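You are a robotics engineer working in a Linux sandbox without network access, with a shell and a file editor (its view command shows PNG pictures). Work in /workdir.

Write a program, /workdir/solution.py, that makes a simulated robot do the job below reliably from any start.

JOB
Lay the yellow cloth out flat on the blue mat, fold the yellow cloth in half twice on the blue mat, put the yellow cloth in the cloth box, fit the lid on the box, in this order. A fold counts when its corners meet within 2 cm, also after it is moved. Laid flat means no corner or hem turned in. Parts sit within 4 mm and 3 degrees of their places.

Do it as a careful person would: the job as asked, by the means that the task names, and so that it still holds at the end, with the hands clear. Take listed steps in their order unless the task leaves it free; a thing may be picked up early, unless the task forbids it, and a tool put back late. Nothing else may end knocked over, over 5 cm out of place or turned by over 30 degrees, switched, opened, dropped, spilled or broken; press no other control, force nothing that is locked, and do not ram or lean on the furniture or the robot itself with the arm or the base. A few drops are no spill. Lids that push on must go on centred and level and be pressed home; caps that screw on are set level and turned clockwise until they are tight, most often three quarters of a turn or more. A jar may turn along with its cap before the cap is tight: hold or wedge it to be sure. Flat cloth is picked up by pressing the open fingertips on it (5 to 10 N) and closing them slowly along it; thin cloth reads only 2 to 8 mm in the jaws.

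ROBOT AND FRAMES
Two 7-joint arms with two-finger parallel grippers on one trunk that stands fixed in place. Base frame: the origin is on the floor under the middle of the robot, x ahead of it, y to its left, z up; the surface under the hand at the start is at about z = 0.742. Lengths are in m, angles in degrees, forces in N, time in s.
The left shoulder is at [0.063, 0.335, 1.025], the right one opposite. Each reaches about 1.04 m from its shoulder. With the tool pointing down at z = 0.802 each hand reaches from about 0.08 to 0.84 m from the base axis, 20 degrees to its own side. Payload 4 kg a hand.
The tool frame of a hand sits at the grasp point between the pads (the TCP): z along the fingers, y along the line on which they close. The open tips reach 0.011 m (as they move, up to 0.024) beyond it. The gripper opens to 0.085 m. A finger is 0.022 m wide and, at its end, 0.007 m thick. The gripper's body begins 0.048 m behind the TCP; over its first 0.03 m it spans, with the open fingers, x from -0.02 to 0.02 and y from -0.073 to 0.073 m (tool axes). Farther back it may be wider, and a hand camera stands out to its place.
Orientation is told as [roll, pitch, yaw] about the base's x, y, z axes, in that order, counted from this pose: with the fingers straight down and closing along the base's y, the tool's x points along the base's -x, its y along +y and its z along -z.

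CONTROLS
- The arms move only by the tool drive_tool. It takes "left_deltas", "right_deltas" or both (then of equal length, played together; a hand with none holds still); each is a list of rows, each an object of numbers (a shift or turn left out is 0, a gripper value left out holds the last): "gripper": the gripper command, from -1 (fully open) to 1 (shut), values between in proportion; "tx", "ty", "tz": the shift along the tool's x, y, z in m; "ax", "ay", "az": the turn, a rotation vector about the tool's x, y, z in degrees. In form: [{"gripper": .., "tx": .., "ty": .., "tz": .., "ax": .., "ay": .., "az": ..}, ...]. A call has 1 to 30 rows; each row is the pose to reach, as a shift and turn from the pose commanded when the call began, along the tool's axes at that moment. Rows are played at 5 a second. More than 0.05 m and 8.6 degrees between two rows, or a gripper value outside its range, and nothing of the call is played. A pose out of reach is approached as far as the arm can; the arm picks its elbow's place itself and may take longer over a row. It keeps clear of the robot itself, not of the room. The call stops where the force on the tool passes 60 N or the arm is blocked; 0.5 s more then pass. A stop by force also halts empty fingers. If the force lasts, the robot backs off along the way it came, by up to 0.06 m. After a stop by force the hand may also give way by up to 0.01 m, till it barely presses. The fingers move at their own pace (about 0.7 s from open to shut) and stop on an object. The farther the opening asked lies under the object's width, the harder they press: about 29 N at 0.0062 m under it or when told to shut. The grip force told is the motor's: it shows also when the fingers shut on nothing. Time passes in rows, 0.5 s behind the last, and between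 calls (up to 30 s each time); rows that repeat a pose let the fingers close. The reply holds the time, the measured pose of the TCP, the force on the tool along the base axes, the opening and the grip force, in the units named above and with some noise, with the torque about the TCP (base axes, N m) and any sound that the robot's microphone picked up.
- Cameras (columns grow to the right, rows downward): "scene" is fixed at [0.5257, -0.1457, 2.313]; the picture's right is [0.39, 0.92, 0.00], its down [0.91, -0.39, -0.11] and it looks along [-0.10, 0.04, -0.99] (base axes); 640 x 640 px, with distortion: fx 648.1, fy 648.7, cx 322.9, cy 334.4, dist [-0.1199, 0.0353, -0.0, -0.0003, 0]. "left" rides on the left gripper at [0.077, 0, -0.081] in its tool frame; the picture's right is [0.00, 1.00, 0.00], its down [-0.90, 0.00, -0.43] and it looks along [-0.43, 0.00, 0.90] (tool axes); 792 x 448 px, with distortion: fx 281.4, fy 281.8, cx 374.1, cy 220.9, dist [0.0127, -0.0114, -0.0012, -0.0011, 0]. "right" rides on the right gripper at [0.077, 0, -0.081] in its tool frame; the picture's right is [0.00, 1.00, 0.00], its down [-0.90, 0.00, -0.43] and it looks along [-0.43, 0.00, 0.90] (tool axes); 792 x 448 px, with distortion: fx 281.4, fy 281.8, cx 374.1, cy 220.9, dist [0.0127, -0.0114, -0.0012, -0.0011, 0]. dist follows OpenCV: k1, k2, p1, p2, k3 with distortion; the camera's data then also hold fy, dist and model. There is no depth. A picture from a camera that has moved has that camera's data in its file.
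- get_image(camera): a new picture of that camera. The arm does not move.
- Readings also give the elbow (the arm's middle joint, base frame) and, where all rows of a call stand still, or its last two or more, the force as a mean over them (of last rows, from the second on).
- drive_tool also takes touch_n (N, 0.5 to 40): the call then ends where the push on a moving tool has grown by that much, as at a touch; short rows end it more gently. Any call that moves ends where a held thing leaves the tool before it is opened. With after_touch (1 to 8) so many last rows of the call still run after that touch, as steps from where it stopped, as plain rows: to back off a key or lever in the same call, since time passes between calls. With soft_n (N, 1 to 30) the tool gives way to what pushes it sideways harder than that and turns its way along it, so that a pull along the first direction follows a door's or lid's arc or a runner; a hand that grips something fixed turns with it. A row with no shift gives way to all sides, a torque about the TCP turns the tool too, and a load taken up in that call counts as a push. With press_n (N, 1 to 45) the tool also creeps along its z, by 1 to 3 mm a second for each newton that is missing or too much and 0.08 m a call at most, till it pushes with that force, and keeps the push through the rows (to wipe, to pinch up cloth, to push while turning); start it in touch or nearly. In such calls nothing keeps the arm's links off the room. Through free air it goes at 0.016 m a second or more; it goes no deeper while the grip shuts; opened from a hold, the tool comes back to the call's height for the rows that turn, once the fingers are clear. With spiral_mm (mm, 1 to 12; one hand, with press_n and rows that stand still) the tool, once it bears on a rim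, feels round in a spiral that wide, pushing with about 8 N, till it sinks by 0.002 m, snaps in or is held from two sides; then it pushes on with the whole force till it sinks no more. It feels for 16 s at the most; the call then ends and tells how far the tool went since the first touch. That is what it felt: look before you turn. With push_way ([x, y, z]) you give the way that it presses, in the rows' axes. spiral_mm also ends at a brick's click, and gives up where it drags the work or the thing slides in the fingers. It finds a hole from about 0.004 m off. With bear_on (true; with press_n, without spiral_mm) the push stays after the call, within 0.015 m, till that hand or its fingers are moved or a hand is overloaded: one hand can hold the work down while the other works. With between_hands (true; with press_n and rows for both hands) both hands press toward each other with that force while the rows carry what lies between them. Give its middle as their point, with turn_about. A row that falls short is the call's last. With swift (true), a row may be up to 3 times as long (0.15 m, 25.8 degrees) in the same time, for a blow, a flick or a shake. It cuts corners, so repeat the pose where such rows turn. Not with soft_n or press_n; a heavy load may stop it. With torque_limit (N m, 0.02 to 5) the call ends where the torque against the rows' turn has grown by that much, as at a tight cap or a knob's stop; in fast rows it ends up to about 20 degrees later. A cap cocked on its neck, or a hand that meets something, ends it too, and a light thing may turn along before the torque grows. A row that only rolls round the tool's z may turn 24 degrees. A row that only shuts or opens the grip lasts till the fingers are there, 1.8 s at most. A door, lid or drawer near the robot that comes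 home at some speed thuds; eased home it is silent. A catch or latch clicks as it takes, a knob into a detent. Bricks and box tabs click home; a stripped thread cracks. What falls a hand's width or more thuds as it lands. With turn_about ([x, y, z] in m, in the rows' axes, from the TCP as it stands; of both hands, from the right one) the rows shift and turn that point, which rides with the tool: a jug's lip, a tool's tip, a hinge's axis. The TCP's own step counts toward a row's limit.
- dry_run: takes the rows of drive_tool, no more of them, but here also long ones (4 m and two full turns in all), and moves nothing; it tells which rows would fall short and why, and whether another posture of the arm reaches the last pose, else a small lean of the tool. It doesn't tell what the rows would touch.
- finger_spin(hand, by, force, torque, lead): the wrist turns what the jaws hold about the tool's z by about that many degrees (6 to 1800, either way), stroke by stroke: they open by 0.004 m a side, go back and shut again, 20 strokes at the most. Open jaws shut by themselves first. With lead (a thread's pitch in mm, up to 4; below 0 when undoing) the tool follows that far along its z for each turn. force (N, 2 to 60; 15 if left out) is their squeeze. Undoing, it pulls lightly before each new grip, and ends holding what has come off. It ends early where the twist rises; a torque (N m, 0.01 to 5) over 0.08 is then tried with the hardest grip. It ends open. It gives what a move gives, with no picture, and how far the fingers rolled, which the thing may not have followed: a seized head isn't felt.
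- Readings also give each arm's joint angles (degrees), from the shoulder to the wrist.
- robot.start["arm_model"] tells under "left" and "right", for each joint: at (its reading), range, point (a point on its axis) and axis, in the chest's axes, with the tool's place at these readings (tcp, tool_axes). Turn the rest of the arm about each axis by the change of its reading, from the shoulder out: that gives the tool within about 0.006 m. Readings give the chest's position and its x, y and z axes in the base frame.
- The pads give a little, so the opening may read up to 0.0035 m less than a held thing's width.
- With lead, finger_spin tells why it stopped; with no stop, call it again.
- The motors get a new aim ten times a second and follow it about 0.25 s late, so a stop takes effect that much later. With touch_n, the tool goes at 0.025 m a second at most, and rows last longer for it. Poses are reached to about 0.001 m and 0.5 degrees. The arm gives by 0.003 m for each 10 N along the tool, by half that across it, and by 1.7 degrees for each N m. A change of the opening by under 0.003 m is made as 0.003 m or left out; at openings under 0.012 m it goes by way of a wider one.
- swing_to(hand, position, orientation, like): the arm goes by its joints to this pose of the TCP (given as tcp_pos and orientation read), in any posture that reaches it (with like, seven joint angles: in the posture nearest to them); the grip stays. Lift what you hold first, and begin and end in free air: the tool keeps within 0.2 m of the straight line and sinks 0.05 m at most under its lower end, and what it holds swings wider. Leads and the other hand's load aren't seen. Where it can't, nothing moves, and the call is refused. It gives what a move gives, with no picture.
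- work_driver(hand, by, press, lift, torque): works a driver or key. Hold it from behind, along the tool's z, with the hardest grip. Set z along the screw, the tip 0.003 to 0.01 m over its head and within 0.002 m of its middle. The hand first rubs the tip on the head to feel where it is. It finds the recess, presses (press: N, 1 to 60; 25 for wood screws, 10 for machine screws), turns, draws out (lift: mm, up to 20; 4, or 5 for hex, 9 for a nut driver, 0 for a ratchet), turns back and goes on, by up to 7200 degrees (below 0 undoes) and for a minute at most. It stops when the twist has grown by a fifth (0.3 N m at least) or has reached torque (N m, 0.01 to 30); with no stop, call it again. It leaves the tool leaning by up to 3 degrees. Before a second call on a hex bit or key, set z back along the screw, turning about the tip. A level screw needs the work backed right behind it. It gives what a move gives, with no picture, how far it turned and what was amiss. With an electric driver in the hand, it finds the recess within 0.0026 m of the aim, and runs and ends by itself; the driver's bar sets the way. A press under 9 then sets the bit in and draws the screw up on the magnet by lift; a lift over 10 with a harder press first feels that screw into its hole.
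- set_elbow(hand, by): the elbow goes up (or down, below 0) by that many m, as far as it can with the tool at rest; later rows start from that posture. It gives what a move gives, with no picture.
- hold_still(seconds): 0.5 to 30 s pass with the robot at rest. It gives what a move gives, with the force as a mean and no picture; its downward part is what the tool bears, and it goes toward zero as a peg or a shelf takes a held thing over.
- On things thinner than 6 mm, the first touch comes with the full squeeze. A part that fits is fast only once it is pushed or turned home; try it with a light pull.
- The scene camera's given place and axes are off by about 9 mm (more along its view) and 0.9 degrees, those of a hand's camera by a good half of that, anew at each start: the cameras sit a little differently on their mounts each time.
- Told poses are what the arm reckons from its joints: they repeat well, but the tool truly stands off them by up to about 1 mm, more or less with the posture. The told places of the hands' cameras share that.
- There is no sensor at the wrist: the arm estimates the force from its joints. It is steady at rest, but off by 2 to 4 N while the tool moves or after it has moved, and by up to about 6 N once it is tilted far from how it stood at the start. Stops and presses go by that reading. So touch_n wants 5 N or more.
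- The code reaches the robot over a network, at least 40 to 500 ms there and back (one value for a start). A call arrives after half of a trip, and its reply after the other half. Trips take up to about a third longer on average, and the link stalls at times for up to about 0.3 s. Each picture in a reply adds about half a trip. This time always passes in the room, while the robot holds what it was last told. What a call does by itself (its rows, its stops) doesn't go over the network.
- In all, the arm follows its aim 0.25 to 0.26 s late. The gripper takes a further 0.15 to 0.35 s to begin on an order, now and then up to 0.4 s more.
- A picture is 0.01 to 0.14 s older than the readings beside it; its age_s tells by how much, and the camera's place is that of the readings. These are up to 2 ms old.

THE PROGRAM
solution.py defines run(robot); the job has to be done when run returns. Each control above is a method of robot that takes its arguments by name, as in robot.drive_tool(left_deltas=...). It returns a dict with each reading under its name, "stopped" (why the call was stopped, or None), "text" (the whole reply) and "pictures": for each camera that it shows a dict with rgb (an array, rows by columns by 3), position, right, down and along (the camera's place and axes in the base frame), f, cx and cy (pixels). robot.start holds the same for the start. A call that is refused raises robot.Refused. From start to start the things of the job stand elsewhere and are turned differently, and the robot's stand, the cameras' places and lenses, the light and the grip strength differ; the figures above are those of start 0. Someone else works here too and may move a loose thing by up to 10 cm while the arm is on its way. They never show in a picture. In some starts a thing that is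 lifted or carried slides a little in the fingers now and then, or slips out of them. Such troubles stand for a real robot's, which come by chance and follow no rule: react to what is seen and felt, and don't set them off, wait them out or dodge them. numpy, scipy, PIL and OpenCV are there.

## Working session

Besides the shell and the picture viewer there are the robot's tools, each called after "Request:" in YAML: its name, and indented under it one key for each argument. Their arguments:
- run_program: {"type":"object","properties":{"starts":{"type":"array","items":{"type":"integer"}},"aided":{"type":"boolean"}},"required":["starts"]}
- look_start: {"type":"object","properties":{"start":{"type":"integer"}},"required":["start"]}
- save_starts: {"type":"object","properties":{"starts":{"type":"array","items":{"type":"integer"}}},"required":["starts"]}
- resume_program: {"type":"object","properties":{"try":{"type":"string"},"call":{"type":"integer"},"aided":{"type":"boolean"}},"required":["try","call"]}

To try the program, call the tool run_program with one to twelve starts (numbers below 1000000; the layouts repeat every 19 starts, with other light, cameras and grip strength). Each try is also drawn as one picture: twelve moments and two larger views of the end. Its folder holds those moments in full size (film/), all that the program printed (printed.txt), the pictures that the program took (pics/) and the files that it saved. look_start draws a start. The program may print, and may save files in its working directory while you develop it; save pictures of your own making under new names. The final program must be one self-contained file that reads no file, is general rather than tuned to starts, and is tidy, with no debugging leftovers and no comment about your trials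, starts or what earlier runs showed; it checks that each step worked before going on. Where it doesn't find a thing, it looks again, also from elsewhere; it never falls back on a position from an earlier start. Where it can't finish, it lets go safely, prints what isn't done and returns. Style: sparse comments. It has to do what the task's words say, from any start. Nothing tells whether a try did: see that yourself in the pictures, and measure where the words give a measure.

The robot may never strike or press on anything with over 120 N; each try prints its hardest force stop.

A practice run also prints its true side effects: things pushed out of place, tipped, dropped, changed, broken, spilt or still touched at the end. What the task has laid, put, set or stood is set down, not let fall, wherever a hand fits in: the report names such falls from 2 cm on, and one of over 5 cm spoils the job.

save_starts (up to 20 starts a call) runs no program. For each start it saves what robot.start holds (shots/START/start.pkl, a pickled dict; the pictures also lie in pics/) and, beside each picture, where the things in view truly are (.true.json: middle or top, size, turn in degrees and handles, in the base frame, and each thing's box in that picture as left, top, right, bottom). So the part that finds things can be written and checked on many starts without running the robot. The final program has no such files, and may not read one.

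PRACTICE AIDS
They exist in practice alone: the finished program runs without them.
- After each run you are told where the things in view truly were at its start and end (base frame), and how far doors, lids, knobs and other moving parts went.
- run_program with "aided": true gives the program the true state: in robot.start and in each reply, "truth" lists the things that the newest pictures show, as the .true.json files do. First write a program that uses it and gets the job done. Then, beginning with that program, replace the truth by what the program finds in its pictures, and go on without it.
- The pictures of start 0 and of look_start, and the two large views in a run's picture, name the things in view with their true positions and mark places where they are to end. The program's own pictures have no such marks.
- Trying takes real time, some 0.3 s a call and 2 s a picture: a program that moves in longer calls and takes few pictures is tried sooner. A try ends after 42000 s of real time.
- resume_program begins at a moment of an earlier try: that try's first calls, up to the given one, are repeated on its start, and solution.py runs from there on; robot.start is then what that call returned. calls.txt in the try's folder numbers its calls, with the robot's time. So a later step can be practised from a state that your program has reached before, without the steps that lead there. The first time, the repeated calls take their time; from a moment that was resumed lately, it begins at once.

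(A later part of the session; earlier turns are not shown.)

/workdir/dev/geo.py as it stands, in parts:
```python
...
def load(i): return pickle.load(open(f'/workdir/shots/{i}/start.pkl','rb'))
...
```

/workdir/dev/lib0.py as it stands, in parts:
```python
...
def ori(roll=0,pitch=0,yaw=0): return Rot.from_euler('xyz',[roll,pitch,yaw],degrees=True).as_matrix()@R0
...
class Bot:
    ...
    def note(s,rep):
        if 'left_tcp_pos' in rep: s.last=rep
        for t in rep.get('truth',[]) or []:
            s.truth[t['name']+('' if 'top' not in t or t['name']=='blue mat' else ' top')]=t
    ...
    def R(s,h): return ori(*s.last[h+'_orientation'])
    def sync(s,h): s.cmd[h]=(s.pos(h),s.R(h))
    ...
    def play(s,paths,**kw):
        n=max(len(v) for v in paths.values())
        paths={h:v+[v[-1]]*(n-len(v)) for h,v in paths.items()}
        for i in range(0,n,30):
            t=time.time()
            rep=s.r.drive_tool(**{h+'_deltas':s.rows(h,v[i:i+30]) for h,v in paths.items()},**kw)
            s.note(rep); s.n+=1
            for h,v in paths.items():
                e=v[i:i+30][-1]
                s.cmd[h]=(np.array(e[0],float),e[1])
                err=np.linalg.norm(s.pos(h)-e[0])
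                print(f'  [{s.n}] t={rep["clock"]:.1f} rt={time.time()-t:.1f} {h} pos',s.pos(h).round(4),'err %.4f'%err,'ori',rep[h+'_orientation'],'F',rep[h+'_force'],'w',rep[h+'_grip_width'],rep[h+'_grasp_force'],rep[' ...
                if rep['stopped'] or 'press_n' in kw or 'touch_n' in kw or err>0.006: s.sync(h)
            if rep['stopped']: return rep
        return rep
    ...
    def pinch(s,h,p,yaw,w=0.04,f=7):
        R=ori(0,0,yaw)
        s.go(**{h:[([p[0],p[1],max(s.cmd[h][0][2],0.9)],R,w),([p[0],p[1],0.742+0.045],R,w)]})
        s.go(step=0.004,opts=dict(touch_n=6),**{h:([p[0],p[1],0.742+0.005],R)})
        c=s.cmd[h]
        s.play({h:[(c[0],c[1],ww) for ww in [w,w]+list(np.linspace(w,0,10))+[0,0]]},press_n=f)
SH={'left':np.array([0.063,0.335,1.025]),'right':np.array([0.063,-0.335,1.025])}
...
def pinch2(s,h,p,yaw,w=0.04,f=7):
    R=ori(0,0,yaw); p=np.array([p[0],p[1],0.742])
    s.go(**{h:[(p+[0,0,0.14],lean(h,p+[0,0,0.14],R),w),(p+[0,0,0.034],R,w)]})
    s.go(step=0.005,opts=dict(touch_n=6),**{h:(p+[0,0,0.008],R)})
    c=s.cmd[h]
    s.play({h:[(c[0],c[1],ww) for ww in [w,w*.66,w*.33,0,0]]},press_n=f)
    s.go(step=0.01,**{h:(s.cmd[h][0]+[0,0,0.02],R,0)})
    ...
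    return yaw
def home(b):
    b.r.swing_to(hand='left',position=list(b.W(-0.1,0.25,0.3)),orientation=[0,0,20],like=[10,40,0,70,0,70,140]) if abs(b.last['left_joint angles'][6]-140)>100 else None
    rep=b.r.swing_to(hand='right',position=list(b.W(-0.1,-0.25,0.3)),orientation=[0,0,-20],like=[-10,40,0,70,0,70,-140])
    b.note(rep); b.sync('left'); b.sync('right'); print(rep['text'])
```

Request:
run_program:
  starts: [1,4,11]
  aided: true

```text
start 1: the program crashed; ended at 44 s after 15 calls; force stops 0; side effects: viewport cloth is still touched; picture: runs/003_start1/film.png
truly, at the start (base frame, m): yellow cloth middle [0.502, -0.035, 0.761], its own corners [[0.467, -0.006, 0.743], [0.407, -0.074, 0.745], [0.493, -0.112, 0.743], [0.623, 0.081, 0.743]], 27% lying open; blue mat top [0.556, -0.048, 0.742], turned -174.0 degrees; cloth box top [0.543, -0.396, 0.746], turned -84.0 degrees; box lid middle [0.572, 0.291, 0.761], turned 13.0 degrees; cloth box middle [0.543, -0.396, 0.764], turned -84.0 degrees
truly, at the end (base frame, m): yellow cloth middle [0.474, -0.016, 0.788], its own corners [[0.49, -0.027, 0.746], [0.472, -0.217, 0.76], [0.463, -0.023, 0.743], [0.446, 0.166, 0.908]], 27% lying open; blue mat top [0.556, -0.048, 0.742], turned -174.0 degrees; cloth box top [0.543, -0.396, 0.746], turned -84.0 degrees; box lid middle [0.572, 0.291, 0.761], turned 13.0 degrees; cloth box middle [0.543, -0.396, 0.764], turned -84.0 degrees
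16.4 left pos [0.6046 0.0622 0.769 ] err 0.0036 ori [-0.1, -0.2, 43.6] F [-1.7, 0.3, 7.0] w 0.002 31.0 None []
  [5] t=28.8 rt=6.9 left pos [0.6051 0.0635 0.7863] err 0.0030 ori [0.3, 0.2, 44.1] F [-0.8, 0.6, 0.5] w 0.002 30.8 None []
  [6] t=32.5 rt=18.2 left pos [ 0.4879 -0.1347  1.2592] err 0.0044 ori [-18.5, 19.8, 87.1] F [-1.0, -1.2, 1.2] w 0.002 30.7 None []
  [7] look scene rt=2.7
CLOTH {'centre': [0.49, -0.164, 1.024], 'top_z': 1.252, 'own_corners': [[0.483, -0.16, 0.948], [0.461, -0.217, 0.8], [0.476, -0.139, 0.92], [0.487, -0.125, 1.222]], 'lies_open': 0.13}
  [8] t=37.4 rt=22.2 left pos [0.4564 0.1445 0.9395] err 0.0033 ori [0.2, 0.2, 90.1] F [0.0, 0.9, 1.0] w 0.0015 31.2 None []
  [9] t=39.3 rt=8.9 right pos [ 0.4804 -0.3325  1.0212] err 0.1597 ori [0.5, -0.3, -60.1] F [0.0, 3.1, -2.9] w 0.0853 0.1 None []
  [10] look scene rt=3.2
  [11] look right rt=3.6
CLOTH {'centre': [0.474, -0.016, 0.788], 'top_z': 0.926, 'own_corners': [[0.49, -0.027, 0.746], [0.472, -0.217, 0.76], [0.463, -0.023, 0.743], [0.446, 0.166, 0.908]], 'lies_open': 0.27}
grasp right 1 [ 0.472 -0.217  0.76 ] -90.57008844499889
  [12] t=42.1 rt=8.7 right pos [ 0.4793 -0.3317  1.0192] err 0.2806 ori [0.6, -0.3, -60.0] F [-0.3, 1.7, -3.1] w 0.04 0.0 None []
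  [13] t=43.6 rt=7.5 right pos [ 0.4779 -0.3281  1.0098] err 0.1392 ori [0.5, -0.3, -61.1] F [-0.5, 0.2, -1.9] w 0.04 0.0 None []
Traceback (most recent call last):
  File "solution.py", line 118, in run
    corner_grasp(b,'right',1)
    ~~~~~~~~~~~~^^^^^^^^^^^^^
  File "solution.py", line 101, in corner_grasp
    pinch2(s,h,k+d*inset,yaw,w)
    ~~~~~~^^^^^^^^^^^^^^^^^^^^^
  File "solution.py", line 92, in pinch2
    s.go(step=0.005,opts=dict(touch_n=6),**{h:(p+[0,0,0.008],R)})
    ~~~~^^^^^^^^^^^^^^^^^^^^^^^^^^^^^^^^^^^^^^^^^^^^^^^^^^^^^^^^^
  File "solution.py", line 58, in go
    return s.play(paths,**opts)
           ~~~~~~^^^^^^^^^^^^^^
  File "solution.py", line 34, in play
    rep=s.r.drive_tool(**{h+'_deltas':s.rows(h,v[i:i+30]) for h,v in paths.items()},**kw)
Refused: row 1 steps farther than a row can; nothing moved

start 4: the program crashed; ended at 31 s after 15 calls; force stops 0; side effects: viewport cloth is still touched; picture: runs/003_start4/film.png
truly, at the start (base frame, m): yellow cloth middle [0.494, -0.106, 0.762], its own corners [[0.462, -0.06, 0.744], [0.386, -0.131, 0.75], [0.467, -0.173, 0.743], [0.639, -0.023, 0.743]], 27% lying open; blue mat top [0.572, -0.089, 0.742], turned 177.0 degrees; cloth box top [0.509, -0.431, 0.746], turned -93.0 degrees; box lid middle [0.579, 0.255, 0.761], turned 173.0 degrees; cloth box middle [0.509, -0.431, 0.764], turned -93.0 degrees
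truly, at the end (base frame, m): yellow cloth middle [0.469, -0.036, 0.782], its own corners [[0.508, -0.018, 0.743], [0.455, -0.251, 0.743], [0.496, -0.056, 0.743], [0.493, 0.137, 0.914]], 37% lying open; blue mat top [0.572, -0.089, 0.742], turned 177.0 degrees; cloth box top [0.509, -0.431, 0.746], turned -93.0 degrees; box lid middle [0.579, 0.255, 0.761], turned 173.0 degrees; cloth box middle [0.509, -0.431, 0.764], turned -93.0 degrees
s [ 0.6182 -0.0356  0.7676] err 0.0014 ori [-0.2, -0.2, 29.8] F [-0.4, -0.1, 8.0] w 0.0024 3.5 None []
  [5] t=16.7 rt=6.2 left pos [ 0.6176 -0.0356  0.783 ] err 0.0046 ori [-0.1, 0.0, 29.7] F [0.1, -0.3, 0.1] w 0.0024 3.8 None []
  [6] t=20.7 rt=19.1 left pos [ 0.4894 -0.1646  1.2586] err 0.0037 ori [-20.2, 22.2, 85.9] F [1.1, 0.4, 2.7] w 0.0024 3.4 None []
  [7] look scene rt=2.0
CLOTH {'centre': [0.488, -0.197, 1.021], 'top_z': 1.253, 'own_corners': [[0.491, -0.197, 0.952], [0.449, -0.251, 0.798], [0.469, -0.166, 0.918], [0.49, -0.154, 1.225]], 'lies_open': 0.15}
  [8] t=25.1 rt=17.5 left pos [0.5024 0.1151 0.9381] err 0.0039 ori [0.0, 0.2, 89.9] F [0.2, 1.0, 1.0] w 0.0024 3.8 None []
  [9] t=26.8 rt=7.8 right pos [ 0.4577 -0.3359  1.0166] err 0.1365 ori [0.1, -0.2, -64.5] F [1.3, 0.2, 1.3] w 0.0853 0.1 None []
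  [10] look scene rt=1.9
  [11] look right rt=2.2
CLOTH {'centre': [0.469, -0.036, 0.782], 'top_z': 0.926, 'own_corners': [[0.508, -0.018, 0.743], [0.455, -0.251, 0.743], [0.496, -0.056, 0.743], [0.494, 0.137, 0.914]], 'lies_open': 0.37}
grasp right 1 [ 0.455 -0.251  0.743] -93.72562819334897
  [12] t=29.0 rt=8.1 right pos [ 0.4571 -0.3353  1.0139] err 0.2618 ori [0.1, -0.1, -65.0] F [0.4, 0.2, 0.8] w 0.0405 0.1 None []
  [13] t=30.3 rt=5.4 right pos [ 0.4557 -0.3323  1.0041] err 0.1375 ori [0.1, -0.1, -65.6] F [-0.6, -0.9, 1.2] w 0.0405 0.0 None []
Traceback (most recent call last):
  File "solution.py", line 118, in run
    corner_grasp(b,'right',1)
    ~~~~~~~~~~~~^^^^^^^^^^^^^
  File "solution.py", line 101, in corner_grasp
    pinch2(s,h,k+d*inset,yaw,w)
    ~~~~~~^^^^^^^^^^^^^^^^^^^^^
  File "solution.py", line 92, in pinch2
    s.go(step=0.005,opts=dict(touch_n=6),**{h:(p+[0,0,0.008],R)})
    ~~~~^^^^^^^^^^^^^^^^^^^^^^^^^^^^^^^^^^^^^^^^^^^^^^^^^^^^^^^^^
  File "solution.py", line 58, in go
    return s.play(paths,**opts)
           ~~~~~~^^^^^^^^^^^^^^
  File "solution.py", line 34, in play
    rep=s.r.drive_tool(**{h+'_deltas':s.rows(h,v[i:i+30]) for h,v in paths.items()},**kw)
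Refused: row 1 steps farther than a row can; nothing moved

start 11: the program crashed; ended at 43 s after 15 calls; force stops 0; side effects: viewport cloth is still touched; picture: runs/003_start11/film.png
truly, at the start (base frame, m): yellow cloth middle [0.54, -0.019, 0.762], its own corners [[0.499, -0.015, 0.743], [0.465, -0.084, 0.748], [0.551, -0.105, 0.748], [0.639, 0.129, 0.743]], 26% lying open; blue mat top [0.531, -0.002, 0.742], turned -178.0 degrees; cloth box top [0.498, -0.348, 0.746], turned -88.0 degrees; box lid middle [0.465, 0.425, 0.761], turned -106.0 degrees; cloth box middle [0.498, -0.348, 0.764], turned -88.0 degrees
truly, at the end (base frame, m): yellow cloth middle [0.486, 0.045, 0.777], its own corners [[0.432, 0.023, 0.743], [0.559, -0.08, 0.743], [0.398, 0.042, 0.743], [0.443, 0.199, 0.926]], 39% lying open; blue mat top [0.531, -0.002, 0.742], turned -178.0 degrees; cloth box top [0.498, -0.348, 0.746], turned -88.0 degrees; box lid middle [0.465, 0.425, 0.761], turned -106.0 degrees; cloth box middle [0.498, -0.348, 0.764], turned -88.0 degrees
4 left pos [0.6263 0.1076 0.7673] err 0.0019 ori [-0.1, -0.2, 56.2] F [0.6, 0.9, 6.8] w 0.0029 3.5 None []
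  [5] t=31.0 rt=6.1 left pos [0.6251 0.1083 0.7816] err 0.0059 ori [0.3, 0.2, 56.2] F [0.8, 1.3, -1.5] w 0.0012 35.3 None []
  [6] t=34.4 rt=13.0 left pos [ 0.4541 -0.0837  1.2564] err 0.0057 ori [-14.3, 15.1, 88.1] F [0.4, 0.7, -2.1] w 0.0012 35.4 None []
  [7] look scene rt=1.4
CLOTH {'centre': [0.454, -0.085, 0.982], 'top_z': 1.246, 'own_corners': [[0.416, -0.083, 0.899], [0.512, -0.052, 0.753], [0.413, -0.164, 0.917], [0.457, -0.083, 1.246]], 'lies_open': 0.14}
  [8] t=38.6 rt=14.7 left pos [0.4432 0.1962 0.9367] err 0.0055 ori [0.2, 0.1, 89.8] F [1.5, 0.0, 0.7] w 0.0012 34.9 None []
  [9] t=40.2 rt=5.3 right pos [ 0.4346 -0.2839  1.0215] err 0.1632 ori [0.2, -0.1, -59.5] F [-0.5, 0.0, 1.3] w 0.0852 0.1 None []
  [10] look scene rt=1.4
  [11] look right rt=1.1
CLOTH {'centre': [0.486, 0.045, 0.777], 'top_z': 0.927, 'own_corners': [[0.432, 0.023, 0.743], [0.559, -0.08, 0.743], [0.398, 0.042, 0.743], [0.443, 0.199, 0.927]], 'lies_open': 0.39}
grasp right 1 [ 0.559 -0.08   0.743] -59.71507165059775
  [12] t=42.0 rt=4.9 right pos [ 0.4351 -0.282   1.0179] err 0.3477 ori [0.2, 0.0, -59.0] F [-0.2, 0.2, 1.3] w 0.0404 0.0 None []
  [13] t=43.1 rt=3.8 right pos [ 0.4381 -0.2771  1.0104] err 0.1391 ori [0.2, 0.0, -59.0] F [0.4, -0.8, 2.0] w 0.0404 0.0 None []
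Traceback (most recent call last):
  File "solution.py", line 118, in run
    corner_grasp(b,'right',1)
    ~~~~~~~~~~~~^^^^^^^^^^^^^
  File "solution.py", line 101, in corner_grasp
    pinch2(s,h,k+d*inset,yaw,w)
    ~~~~~~^^^^^^^^^^^^^^^^^^^^^
  File "solution.py", line 92, in pinch2
    s.go(step=0.005,opts=dict(touch_n=6),**{h:(p+[0,0,0.008],R)})
    ~~~~^^^^^^^^^^^^^^^^^^^^^^^^^^^^^^^^^^^^^^^^^^^^^^^^^^^^^^^^^
  File "solution.py", line 58, in go
    return s.play(paths,**opts)
           ~~~~~~^^^^^^^^^^^^^^
  File "solution.py", line 34, in play
    rep=s.r.drive_tool(**{h+'_deltas':s.rows(h,v[i:i+30]) for h,v in paths.items()},**kw)
Refused: row 1 steps farther than a row can; nothing moved
```

```bash
cd /workdir; head -32 runs/003_start4/printed.txt | cut -c1-220; python3 -c "
import cv2, numpy as np, glob
rows=[]
for s in (1,4,11):
    d=f'runs/003_start{s}/pics/'
    sc=sorted(glob.glob(d+'*scene.png'))[1:]; r=sorted(glob.glob(d+'*right.png'))[1:]
    rows.append(np.hstack([cv2.resize(cv2.imread(f),(448,448)) for f in sc]+[cv2.imread(r[0])]))
cv2.imwrite('/tmp/a.png',np.vstack(rows))
"
```

```text
CLOTH {'centre': [0.494, -0.106, 0.762], 'top_z': 0.807, 'own_corners': [[0.462, -0.06, 0.744], [0.386, -0.131, 0.75], [0.467, -0.173, 0.743], [0.639, -0.023, 0.743]], 'lies_open': 0.27}
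[6.9, 34.0, -32.2, 71.6, 17.6, 79.1, 142.0] [36.3, 30.0, 67.9, 87.3, -28.0, 81.5, -147.0]
clock: 2.3
left_tcp_pos: [0.532, 0.1127, 1.0087]
left_orientation: [-0.1, 0.0, 0.1]
left_force: [0.3, -0.1, -0.2]
left_wrist_torque: [0.01, 0.06, -0.01]
left_grip_width: 0.0853
left_grasp_force: 0.1
left_joint angles: [6.9, 34.1, -32.2, 71.6, 17.6, 79.1, 142.0]
left_elbow: [0.2919, 0.3081, 1.3748]
right_tcp_pos: [0.4587, -0.3336, 1.0423]
right_orientation: [0.1, -0.1, -19.9]
right_force: [1.0, 0.3, -0.6]
right_wrist_torque: [0.02, 0.17, 0.0]
right_grip_width: 0.0853
right_grasp_force: 0.0
right_joint angles: [49.4, 22.4, 71.4, 93.9, -21.6, 79.3, -175.2]
right_elbow: [0.1749, -0.2099, 1.4119]
chest position: [-0.0001, 0.0002, 1.0248]
chest axes: [[1.0, 0.0, 0.0], [0.0, 1.0, 0.0], [0.0, 0.0, 1.0]]
  [1] t=4.0 rt=1.2 right pos [ 0.4322 -0.462   1.0417] err 0.0004 ori [-0.1, -0.1, -40.2] F [0.4, 0.2, -0.6] w 0.0853 0.0 None []
grasp left 3 [ 0.639 -0.023  0.743] 29.7874171313795
  [2] t=6.6 rt=1.8 left pos [ 0.6177 -0.035   0.7757] err 0.0007 ori [0.1, -0.1, 29.8] F [0.1, 0.1, 0.5] w 0.04 0.0 None []
  [3] t=8.1 rt=3.4 left pos [ 0.6178 -0.0355  0.7663] err 0.0163 ori [0.0, -0.1, 29.8] F [0.5, -0.4, 1.1] w 0.04 0.6 stopped in row 4 (left hand): the force on the tool changed by as much as was asked; the commanded pose
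  [4] t=15.4 rt=34.7 left pos [ 0.6182 -0.0356  0.7676] err 0.0014 ori [-0.2, -0.2, 29.8] F [-0.4, -0.1, 8.0] w 0.0024 3.5 None []
  [5] t=16.7 rt=6.2 left pos [ 0.6176 -0.0356  0.783 ] err 0.0046 ori [-0.1, 0.0, 29.7] F [0.1, -0.3, 0.1] w 0.0024 3.8 None []
  [6] t=20.7 rt=19.1 left pos [ 0.4894 -0.1646  1.2586] err 0.0037 ori [-20.2, 22.2, 85.9] F [1.1, 0.4, 2.7] w 0.0024 3.4 None []
  [7] look scene rt=2.0
CLOTH {'centre': [0.488, -0.197, 1.021], 'top_z': 1.253, 'own_corners': [[0.491, -0.197, 0.952], [0.449, -0.251, 0.798], [0.469, -0.166, 0.918], [0.49, -0.154, 1.225]], 'lies_open': 0.15}
  [8] t=25.1 rt=17.5 left pos [0.5024 0.1151 0.9381] err 0.0039 ori [0.0, 0.2, 89.9] F [0.2, 1.0, 1.0] w 0.0024 3.8 None []
  [9] t=26.8 rt=7.8 right pos [ 0.4577 -0.3359  1.0166] err 0.1365 ori [0.1, -0.2, -64.5] F [1.3, 0.2, 1.3] w 0.0853 0.1 None []
```

View /tmp/a.png

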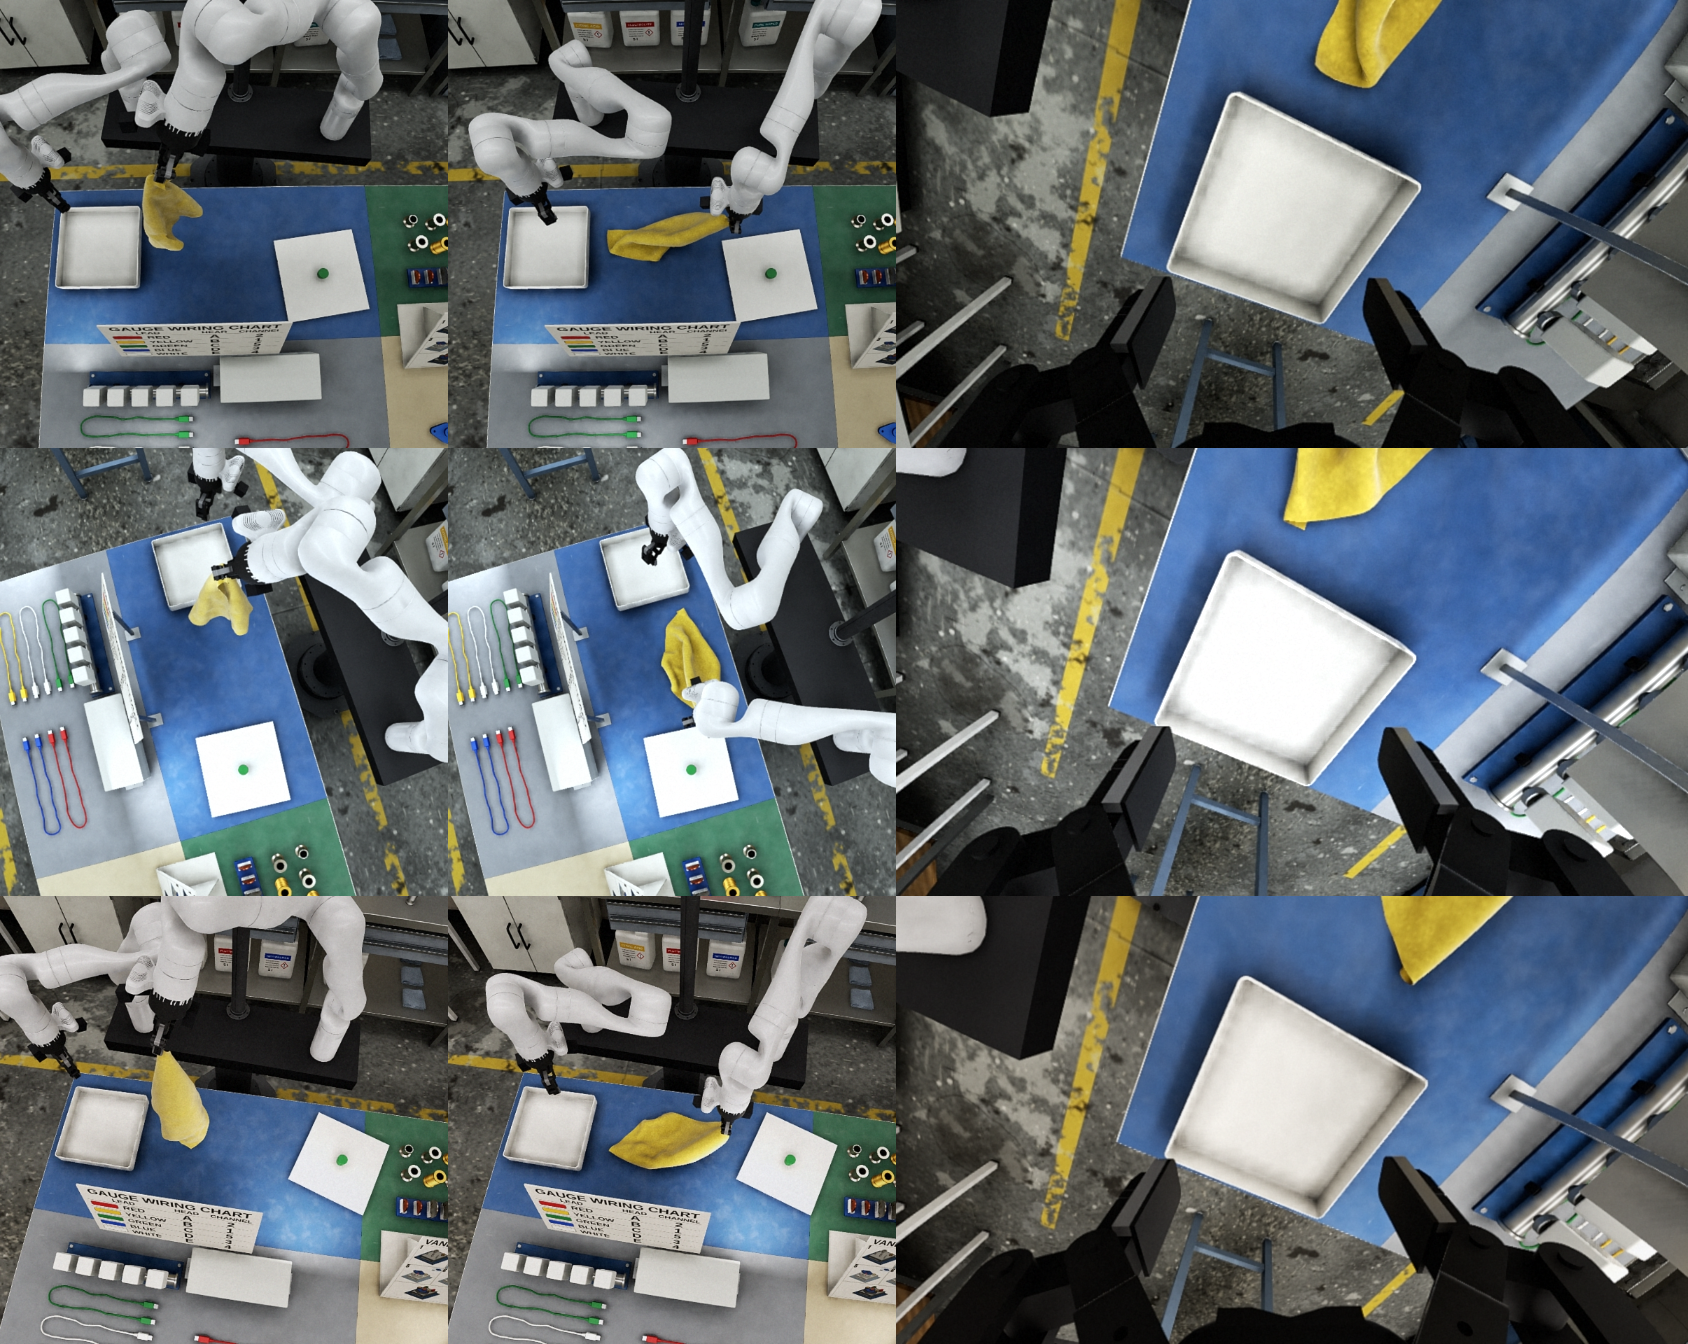

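```bash
cd /workdir; cat > dev/arm.py <<'E'
import sys; sys.path.insert(0,'/workdir/dev')
from geo import *
from lib0 import *
from scipy.optimize import least_squares
AM=load(0)['arm_model']
def fk(h,q):
    m=AM[h]; P=np.array(m['point']+[m['tcp']])+[0,0,1.025]; R=np.eye(3); t=np.zeros(3); out=[]
    for i in range(7):
        out.append(R@P[i]+t); a=np.array(m['axis'][i]); Q=Rot.from_rotvec(a/np.linalg.norm(a)*np.radians(q[i]-m['at'][i])).as_matrix()
        t=t+R@(P[i]-Q@P[i]); R=R@Q
    out.append(R@P[7]+t)
    return np.array(out),R@np.array(m['tool_axes']).T
def ik(h,p,R,q0):
    def f(q):
        P,Q=fk(h,q); return np.r_[(P[7]-p)*1000,Rot.from_matrix(Q@R.T).as_rotvec(degrees=True)*5,(q-q0)*[0,0,.05,0,0,0,0]]
    return least_squares(f,np.array(q0,float)).x
if __name__=='__main__':
    for i in range(19):
        s=load(i); print(i,s['left_joint angles'],s['right_joint angles'], np.abs(fk('right',s['right_joint angles'])[0][7]-s['right_tcp_pos']).max().round(4))
    for h,sg in(('left',1),('right',-1)):
        for q3 in (0,-30,-50):
            q=ik(h,[0.42,sg*0.25,1.05],ori(0,0,sg*45),[10,40,q3,70,0,70,120]); print(h,q.round(),fk(h,q)[0][3].round(3))
E
python3 dev/arm.py; python3 -c "
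import cv2,numpy as np
a=cv2.imread('shots/8/pics/000_scene.png')[20:230,200:360]; b=cv2.imread('shots/9/pics/000_scene.png')[0:210,200:360]; c=cv2.imread('shots/16/pics/000_scene.png')[0:210,70:230];d=cv2.imread('shots/13/pics/000_scene.png')[20:230,210:370]
cv2.imwrite('/tmp/a.png',cv2.resize(np.hstack([a,b,c,d]),None,fx=2.4,fy=2.4,interpolation=cv2.INTER_CUBIC))"
```

```text
0 [29.1, 39.8, -10.9, 43.9, 7.2, 96.7, 143.2] [35.6, 22.0, 72.8, 85.2, -21.1, 88.1, -143.4] 0.0003
1 [16.2, 20.5, -21.2, 74.9, 7.3, 86.0, 143.2] [-39.2, 48.2, -80.4, 83.4, 47.4, 87.3, 140.5] 0.0006
2 [-8.4, 30.0, -45.5, 75.8, 21.1, 82.6, 144.2] [-39.8, 39.8, -84.3, 91.2, 39.8, 85.3, 133.4] 0.0003
3 [-15.6, 23.9, 30.8, 76.9, -12.1, 82.5, -134.2] [47.2, 25.7, 75.7, 87.6, -24.9, 86.0, -151.0] 0.0003
4 [6.9, 34.0, -32.2, 71.6, 17.6, 79.1, 142.0] [36.3, 30.0, 67.9, 87.3, -28.0, 81.5, -147.0] 0.0005
5 [-26.2, 31.8, -59.2, 91.6, 28.3, 72.9, 142.3] [-8.8, 33.9, -46.9, 82.6, 25.1, 74.3, 139.9] 0.0002
6 [-8.0, 16.8, -22.1, 87.1, 6.4, 77.3, 165.4] [-1.5, 33.1, -38.3, 79.8, 20.6, 74.1, 142.2] 0.0005
7 [38.3, 18.8, -6.6, 89.8, 2.2, 71.5, 134.8] [40.9, 32.6, 67.3, 89.9, -30.5, 78.1, -150.2] 0.0004
8 [-13.4, 30.5, -47.6, 84.3, 22.9, 75.2, 143.8] [-31.7, 32.6, -61.5, 84.5, 28.6, 79.9, 148.9] 0.0005
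9 [-18.8, 28.8, -48.6, 89.7, 22.4, 71.7, 146.6] [-6.7, 30.3, -43.6, 75.9, 20.6, 81.7, 144.1] 0.0006
10 [27.4, 23.2, -10.4, 69.3, 4.2, 87.8, 142.9] [-44.3, 30.2, -79.8, 85.8, 29.7, 88.5, 145.1] 0.0003
11 [-1.7, 15.8, -34.4, 84.4, 8.9, 82.5, 147.1] [-39.9, 34.9, -80.9, 87.7, 34.7, 86.6, 138.8] 0.0003
12 [-10.6, 12.6, -38.3, 90.0, 7.9, 80.1, 151.5] [-6.5, 17.0, -41.4, 83.7, 11.1, 83.6, 145.1] 0.0007
13 [0.1, 31.9, -35.6, 78.2, 18.5, 75.8, 144.0] [-41.1, 33.7, -80.5, 87.0, 33.1, 87.1, 140.6] 0.0005
14 [-1.6, 32.4, -38.6, 78.2, 20.2, 76.3, 142.8] [-40.8, 36.7, -82.9, 89.2, 36.5, 86.4, 137.1] 0.0004
15 [-10.0, 16.1, -21.3, 92.6, 6.0, 72.5, 167.6] [-1.0, 31.3, -38.4, 74.4, 19.1, 80.7, 143.7] 0.0005
16 [-36.5, 27.8, -69.4, 84.9, 26.0, 85.0, 147.2] [-18.0, 26.3, -48.6, 82.8, 19.8, 79.7, 148.9] 0.0005
17 [-2.7, 31.7, -40.0, 75.9, 20.0, 79.6, 143.1] [-36.0, 36.8, -79.3, 87.5, 36.2, 85.6, 136.1] 0.0004
18 [-23.7, 26.9, -51.9, 89.8, 21.8, 73.9, 148.7] [-25.6, 35.9, -67.0, 87.1, 33.5, 79.0, 136.3] 0.0003
left [ 12.   9.   0.  96.  -0.  75. 123.] [0.125 0.321 1.441]
left [-13.  11. -30.  95.   6.  75. 117.] [0.134 0.353 1.439]
left [-27.  14. -50.  95.  11.  76. 111.] [0.145 0.382 1.434]
right [ 12.   9.  -0.  96.   0.  75. 123.] [ 0.125 -0.321  1.441]
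right [-13.  11. -30.  95.   6.  75. 117.] [ 0.134 -0.353  1.439]
right [-27.  14. -50.  95.  11.  76. 111.] [ 0.145 -0.382  1.434]
```

View /tmp/a.png

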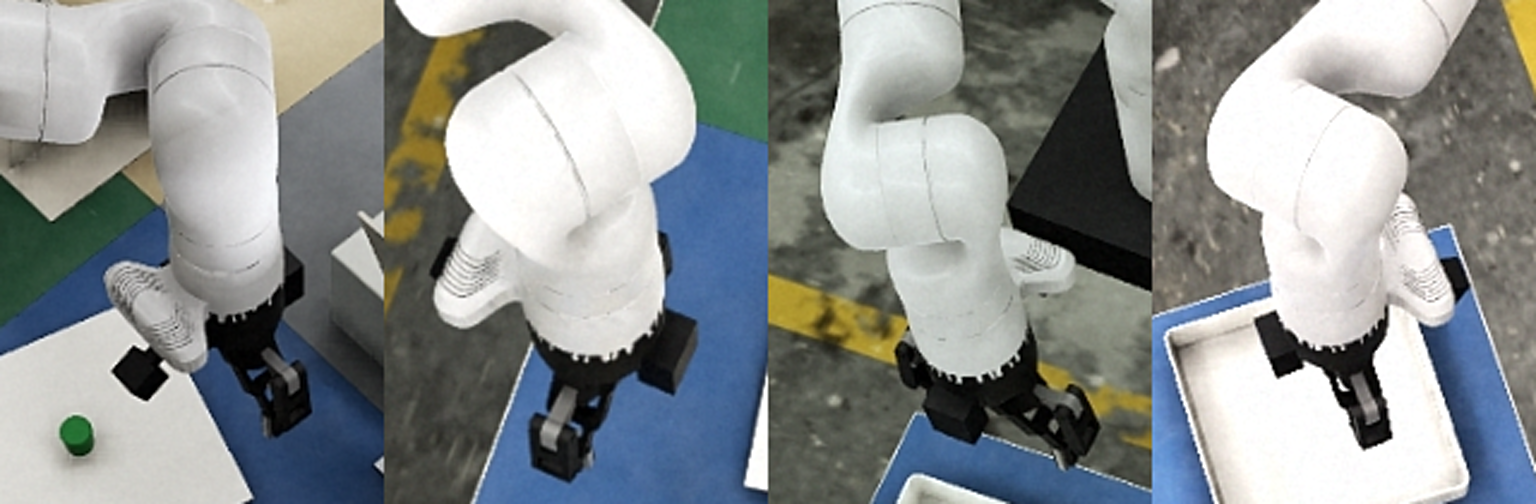

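```bash
cd /workdir; python3 - <<'E'
s=open('dev/lib0.py').read()
i=s.index('def home(b)')
s=s[:i]+'''def home(b):
    for h,sg in(('left',1),('right',-1)):
        rep=b.r.swing_to(hand=h,position=[0.40,sg*0.3,1.05],orientation=[0,0,sg*45],like=[-35,14,-50,98,11,73,115])
        b.note(rep); b.sync(h); print(rep[h+'_joint angles'])
'''
s=s.replace("""                if rep['stopped'] or 'press_n'""","""                if err>0.02 and not rep['stopped']: print(rep['text']); raise SystemExit
                if rep['stopped'] or 'press_n'""")
s=s.replace("""rep['stopped'],list(rep.get('pictures',{})))""","""(rep['stopped'] or '')[:40],np.round(rep[h+'_joint angles']).astype(int).tolist())""")
s=s.replace("[w,w*.66,w*.33,0,0]]},press_n=f)","[0,0]]},press_n=f)")
open('dev/lib0.py','w').write(s)
E
cat dev/lib0.py dev/e2.py > solution.py
```

```text
(no output)
```

Request:
run_program:
  starts: [1,4,11]
  aided: true

```text
start 1: the program ran to its end; ended at 83 s after 36 calls; force stops 0; side effects: none; picture: runs/004_start1/film.png
truly, at the start (base frame, m): yellow cloth middle [0.502, -0.035, 0.761], its own corners [[0.467, -0.006, 0.743], [0.407, -0.074, 0.745], [0.493, -0.112, 0.743], [0.623, 0.081, 0.743]], 27% lying open; blue mat top [0.556, -0.048, 0.742], turned -174.0 degrees; cloth box top [0.543, -0.396, 0.746], turned -84.0 degrees; box lid middle [0.572, 0.291, 0.761], turned 13.0 degrees; cloth box middle [0.543, -0.396, 0.764], turned -84.0 degrees
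truly, at the end (base frame, m): yellow cloth middle [0.408, -0.14, 0.75], its own corners [[0.43, -0.223, 0.744], [0.617, -0.212, 0.754], [0.393, -0.254, 0.744], [0.337, 0.057, 0.743]], 34% lying open; blue mat top [0.556, -0.048, 0.742], turned -174.0 degrees; cloth box top [0.543, -0.396, 0.746], turned -84.0 degrees; box lid middle [0.572, 0.291, 0.761], turned 13.0 degrees; cloth box middle [0.543, -0.396, 0.764], turned -84.0 degrees
CLOTH {'centre': [0.466, -0.05, 0.75], 'top_z': 0.781, 'own_corners': [[0.614, -0.018, 0.743], [0.394, -0.282, 0.757], [0.59, -0.055, 0.743], [0.348, 0.141, 0.751]], 'lies_open': 0.47}
grasp right 2 [ 0.59  -0.055  0.743] -2.3090627890256883
  [23] t=57.0 rt=9.5 right pos [ 0.5648 -0.054   0.7711] err 0.0049 ori [-0.3, -0.3, -2.2] F [0.7, -0.7, 0.2] w 0.0395 0.0  [22, 54, -14, 77, 15, 51, 139]
  [24] t=58.6 rt=5.3 right pos [ 0.5652 -0.0536  0.7663] err 0.0163 ori [-0.3, -0.3, -2.2] F [0.5, -2.0, 0.0] w 0.0395 0.2 stopped in row 4 (right hand): the force [22, 54, -14, 77, 15, 51, 139]
  [25] t=64.7 rt=25.8 right pos [ 0.5673 -0.0528  0.7679] err 0.0028 ori [0.3, -0.4, -2.3] F [1.5, -0.1, 6.0] w 0.0035 4.3  [21, 54, -14, 77, 15, 50, 139]
  [26] t=66.6 rt=8.1 right pos [ 0.565  -0.0541  0.7829] err 0.0057 ori [-0.4, -0.1, -2.3] F [1.4, -0.1, -0.9] w 0.0025 30.8  [21, 53, -14, 76, 15, 53, 139]
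  [27] t=69.8 rt=11.8 left pos [0.4882 0.0929 1.1195] err 0.0046 ori [0.0, 0.7, 90.1] F [0.9, -6.5, 1.0] w 0.0015 31.2  [12, 27, -30, 61, 13, 95, 51]
  [27] t=69.8 rt=11.8 right pos [ 0.5189 -0.1975  1.1189] err 0.0066 ori [-0.2, 0.2, -90.0] F [0.0, 5.5, -2.1] w 0.0025 30.7  [18, 23, 4, 64, -2, 93, 75]
  [28] look scene rt=2.4
  [29] look right rt=2.5
CLOTH {'centre': [0.493, -0.116, 1.04], 'top_z': 1.11, 'own_corners': [[0.545, -0.216, 1.101], [0.51, -0.193, 0.829], [0.529, -0.227, 1.08], [0.505, 0.092, 1.072]], 'lies_open': 0.2}
  [30] t=75.8 rt=20.3 left pos [0.3419 0.0718 0.7711] err 0.0085 ori [-1.0, 0.2, 45.4] F [2.1, -7.0, 1.5] w 0.0015 31.0  [24, 39, -26, 119, 35, 28, 59]
  [30] t=75.8 rt=20.3 right pos [ 0.3762 -0.2206  0.774 ] err 0.0047 ori [0.5, -0.3, -45.1] F [-0.8, 9.5, 2.0] w 0.0025 30.8  [16, 33, -3, 128, 6, 19, 110]
  [31] look scene rt=2.8
CLOTH {'centre': [0.405, -0.136, 0.749], 'top_z': 0.772, 'own_corners': [[0.42, -0.228, 0.743], [0.617, -0.212, 0.754], [0.387, -0.248, 0.748], [0.358, 0.076, 0.743]], 'lies_open': 0.34}
  [32] t=81.5 rt=13.2 left pos [0.3922 0.0879 1.0688] err 0.0041 ori [0.8, 0.6, -0.1] F [-1.2, 0.1, 1.6] w 0.0853 0.1  [-2, 23, -56, 84, 19, 84, 125]
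  [32] t=81.5 rt=13.2 right pos [ 0.4237 -0.2165  1.0702] err 0.0042 ori [-0.6, -0.2, 0.0] F [0.0, -0.7, -3.2] w 0.0848 0.2  [5, 11, -15, 91, 4, 79, 159]
  [33] look scene rt=1.1
  [34] look right rt=0.8
CLOTH {'centre': [0.408, -0.14, 0.75], 'top_z': 0.774, 'own_corners': [[0.43, -0.223, 0.744], [0.617, -0.212, 0.754], [0.393, -0.254, 0.744], [0.337, 0.057, 0.743]], 'lies_open': 0.34}

start 4: the program ran to its end; ended at 87 s after 36 calls; force stops 0; side effects: none; picture: runs/004_start4/film.png
truly, at the start (base frame, m): yellow cloth middle [0.494, -0.106, 0.762], its own corners [[0.462, -0.06, 0.744], [0.386, -0.131, 0.75], [0.467, -0.173, 0.743], [0.639, -0.023, 0.743]], 27% lying open; blue mat top [0.572, -0.089, 0.742], turned 177.0 degrees; cloth box top [0.509, -0.431, 0.746], turned -93.0 degrees; box lid middle [0.579, 0.255, 0.761], turned 173.0 degrees; cloth box middle [0.509, -0.431, 0.764], turned -93.0 degrees
truly, at the end (base frame, m): yellow cloth middle [0.405, -0.135, 0.749], its own corners [[0.405, -0.224, 0.744], [0.591, -0.254, 0.75], [0.407, -0.256, 0.744], [0.393, 0.075, 0.743]], 36% lying open; blue mat top [0.572, -0.089, 0.742], turned 177.0 degrees; cloth box top [0.509, -0.431, 0.746], turned -93.0 degrees; box lid middle [0.579, 0.255, 0.761], turned 173.0 degrees; cloth box middle [0.509, -0.431, 0.764], turned -93.0 degrees
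OTH {'centre': [0.474, -0.076, 0.751], 'top_z': 0.787, 'own_corners': [[0.619, -0.074, 0.743], [0.382, -0.292, 0.743], [0.608, -0.096, 0.743], [0.404, 0.14, 0.765]], 'lies_open': 0.47}
grasp right 2 [ 0.608 -0.096  0.743] -8.488943880504706
  [23] t=64.2 rt=10.1 right pos [ 0.5827 -0.0937  0.7713] err 0.0049 ori [-0.2, 0.6, -8.7] F [0.4, 0.5, 1.7] w 0.0405 0.0  [19, 53, -10, 77, 10, 52, 140]
  [24] t=65.5 rt=5.8 right pos [ 0.583  -0.0936  0.7663] err 0.0164 ori [-0.1, 0.5, -8.7] F [-0.2, -0.2, 1.3] w 0.0405 0.1 stopped in row 3 (right hand): the force [19, 54, -10, 77, 10, 51, 140]
  [25] t=71.4 rt=25.6 right pos [ 0.584  -0.0927  0.7678] err 0.0020 ori [0.0, 0.2, -8.7] F [1.0, -0.1, 6.3] w 0.0041 3.7  [19, 54, -10, 77, 10, 51, 140]
  [26] t=73.2 rt=7.8 right pos [ 0.5826 -0.0932  0.7837] err 0.0044 ori [-0.1, 0.4, -8.2] F [-0.5, 0.2, -0.5] w 0.0024 29.1  [19, 52, -10, 77, 10, 53, 140]
  [27] t=76.2 rt=12.4 left pos [0.5273 0.0553 1.1202] err 0.0087 ori [-2.3, 2.7, 89.4] F [1.1, -12.1, 0.7] w 0.002 28.8  [15, 34, -34, 51, 18, 96, 50]
  [27] t=76.2 rt=12.4 right pos [ 0.513  -0.2283  1.1201] err 0.0082 ori [-0.1, 0.8, -89.2] F [0.1, 13.7, 0.8] w 0.0024 28.8  [16, 21, 7, 67, -3, 92, 81]
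  [28] look scene rt=1.5
  [29] look right rt=1.8
CLOTH {'centre': [0.499, -0.137, 1.032], 'top_z': 1.117, 'own_corners': [[0.524, -0.248, 1.101], [0.519, -0.221, 0.824], [0.535, -0.267, 1.093], [0.533, 0.071, 1.082]], 'lies_open': 0.19}
  [30] t=81.4 rt=21.0 left pos [0.3881 0.0687 0.7771] err 0.0098 ori [-1.7, -0.1, 44.9] F [-0.2, -23.0, 9.1] w 0.0024 28.9  [16, 42, -32, 112, 39, 35, 61]
  [30] t=81.4 rt=21.0 right pos [ 0.369  -0.2299  0.7731] err 0.0050 ori [0.6, -0.1, -45.3] F [1.3, 21.9, 1.2] w 0.0024 28.7  [16, 32, -2, 130, 3, 18, 114]
  [31] look scene rt=1.8
CLOTH {'centre': [0.406, -0.139, 0.75], 'top_z': 0.771, 'own_corners': [[0.396, -0.24, 0.743], [0.593, -0.253, 0.75], [0.397, -0.262, 0.747], [0.408, 0.078, 0.743]], 'lies_open': 0.33}
  [32] t=86.0 rt=12.9 left pos [0.4314 0.0736 1.0636] err 0.0098 ori [2.1, 0.8, 0.8] F [0.2, 0.7, 0.2] w 0.0848 0.1  [2, 31, -58, 76, 26, 89, 122]
  [32] t=86.0 rt=12.9 right pos [ 0.4164 -0.2387  1.0708] err 0.0081 ori [-0.8, 0.0, -0.8] F [0.1, 1.1, -0.9] w 0.0853 0.1  [6, 9, -10, 93, 2, 79, 162]
  [33] look scene rt=0.8
  [34] look right rt=0.7
CLOTH {'centre': [0.405, -0.135, 0.749], 'top_z': 0.772, 'own_corners': [[0.405, -0.224, 0.744], [0.591, -0.254, 0.75], [0.407, -0.256, 0.744], [0.393, 0.075, 0.743]], 'lies_open': 0.36}

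start 11: the program ran to its end; ended at 69 s after 36 calls; force stops 0; side effects: none; picture: runs/004_start11/film.png
truly, at the start (base frame, m): yellow cloth middle [0.54, -0.019, 0.762], its own corners [[0.499, -0.015, 0.743], [0.465, -0.084, 0.748], [0.551, -0.105, 0.748], [0.639, 0.129, 0.743]], 26% lying open; blue mat top [0.531, -0.002, 0.742], turned -178.0 degrees; cloth box top [0.498, -0.348, 0.746], turned -88.0 degrees; box lid middle [0.465, 0.425, 0.761], turned -106.0 degrees; cloth box middle [0.498, -0.348, 0.764], turned -88.0 degrees
truly, at the end (base frame, m): yellow cloth middle [0.466, -0.017, 0.748], its own corners [[0.506, 0.131, 0.743], [0.564, -0.147, 0.743], [0.346, -0.169, 0.76], [0.33, 0.131, 0.765]], 62% lying open; blue mat top [0.531, -0.002, 0.742], turned -178.0 degrees; cloth box top [0.498, -0.348, 0.746], turned -88.0 degrees; box lid middle [0.465, 0.425, 0.761], turned -106.0 degrees; cloth box middle [0.498, -0.348, 0.764], turned -88.0 degrees
  [22] look right rt=0.8
CLOTH {'centre': [0.394, -0.029, 0.75], 'top_z': 0.791, 'own_corners': [[0.462, -0.092, 0.743], [0.373, -0.176, 0.743], [0.582, -0.029, 0.743], [0.354, 0.198, 0.791]], 'lies_open': 0.49}
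grasp right 2 [ 0.582 -0.029  0.743] 0.0
  [23] t=48.0 rt=6.2 right pos [ 0.5571 -0.0287  0.7755] err 0.0006 ori [-0.2, 0.0, 0.5] F [-0.1, 0.5, 1.4] w 0.0396 0.1  [23, 54, -15, 75, 16, 53, 138]
  [24] t=49.5 rt=4.3 right pos [ 0.5577 -0.0285  0.7659] err 0.0159 ori [-0.1, 0.0, 0.5] F [0.6, -0.8, 1.6] w 0.0396 0.2 stopped in row 5 (right hand): the force [23, 55, -15, 75, 16, 52, 138]
  [25] t=55.2 rt=22.2 right pos [ 0.5585 -0.0282  0.7675] err 0.0018 ori [0.2, -0.2, 0.2] F [-0.4, 0.0, 7.8] w 0.0024 4.9  [23, 55, -16, 75, 16, 52, 138]
  [26] t=56.5 rt=5.0 right pos [ 0.5575 -0.0289  0.7831] err 0.0046 ori [-0.3, 0.2, 0.1] F [1.0, -0.6, 1.3] w 0.0024 5.3  [23, 54, -16, 74, 16, 54, 138]
  [27] t=59.6 rt=11.3 left pos [0.4752 0.1459 1.1234] err 0.0015 ori [0.0, 0.0, 90.0] F [0.3, 0.5, -0.7] w 0.0012 34.4  [4, 22, -31, 68, 12, 93, 57]
  [27] t=59.6 rt=11.3 right pos [ 0.4863 -0.1521  1.1194] err 0.0030 ori [-0.1, -0.3, -89.7] F [-0.4, 1.1, 0.2] w 0.0024 4.5  [24, 21, 2, 67, 0, 92, 68]
  [28] look scene rt=0.9
  [29] look right rt=0.9
CLOTH {'centre': [0.473, -0.011, 0.944], 'top_z': 1.111, 'own_corners': [[0.441, 0.131, 0.759], [0.461, -0.153, 0.804], [0.486, -0.164, 1.097], [0.475, 0.151, 1.111]], 'lies_open': 0.1}
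  [30] t=64.4 rt=17.3 left pos [0.3256 0.1417 0.773 ] err 0.0013 ori [-0.1, -0.2, 45.3] F [0.3, 0.9, -2.2] w 0.0012 34.9  [18, 35, -24, 128, 37, 23, 62]
  [30] t=64.4 rt=17.3 right pos [ 0.3363 -0.1594  0.7711] err 0.0010 ori [-0.1, -0.2, -45.0] F [2.7, 0.3, 6.8] w 0.0029 6.1  [29, 33, -4, 129, 7, 18, 97]
  [31] look scene rt=0.9
CLOTH {'centre': [0.465, -0.017, 0.748], 'top_z': 0.784, 'own_corners': [[0.506, 0.131, 0.743], [0.564, -0.147, 0.743], [0.344, -0.169, 0.752], [0.329, 0.145, 0.761]], 'lies_open': 0.62}
  [32] t=68.9 rt=9.3 left pos [0.376  0.1436 1.0729] err 0.0013 ori [0.1, 0.1, 0.1] F [-0.5, 0.4, -1.9] w 0.0852 0.1  [-15, 15, -58, 92, 13, 81, 135]
  [32] t=68.9 rt=9.3 right pos [ 0.3868 -0.1554  1.0695] err 0.0031 ori [-0.3, 0.1, -0.2] F [-0.4, 1.0, 1.5] w 0.0848 0.0  [15, 9, -16, 92, 3, 79, 149]
  [33] look scene rt=0.8
  [34] look right rt=0.6
CLOTH {'centre': [0.466, -0.017, 0.748], 'top_z': 0.782, 'own_corners': [[0.506, 0.131, 0.743], [0.564, -0.147, 0.743], [0.346, -0.169, 0.76], [0.33, 0.131, 0.765]], 'lies_open': 0.62}
```

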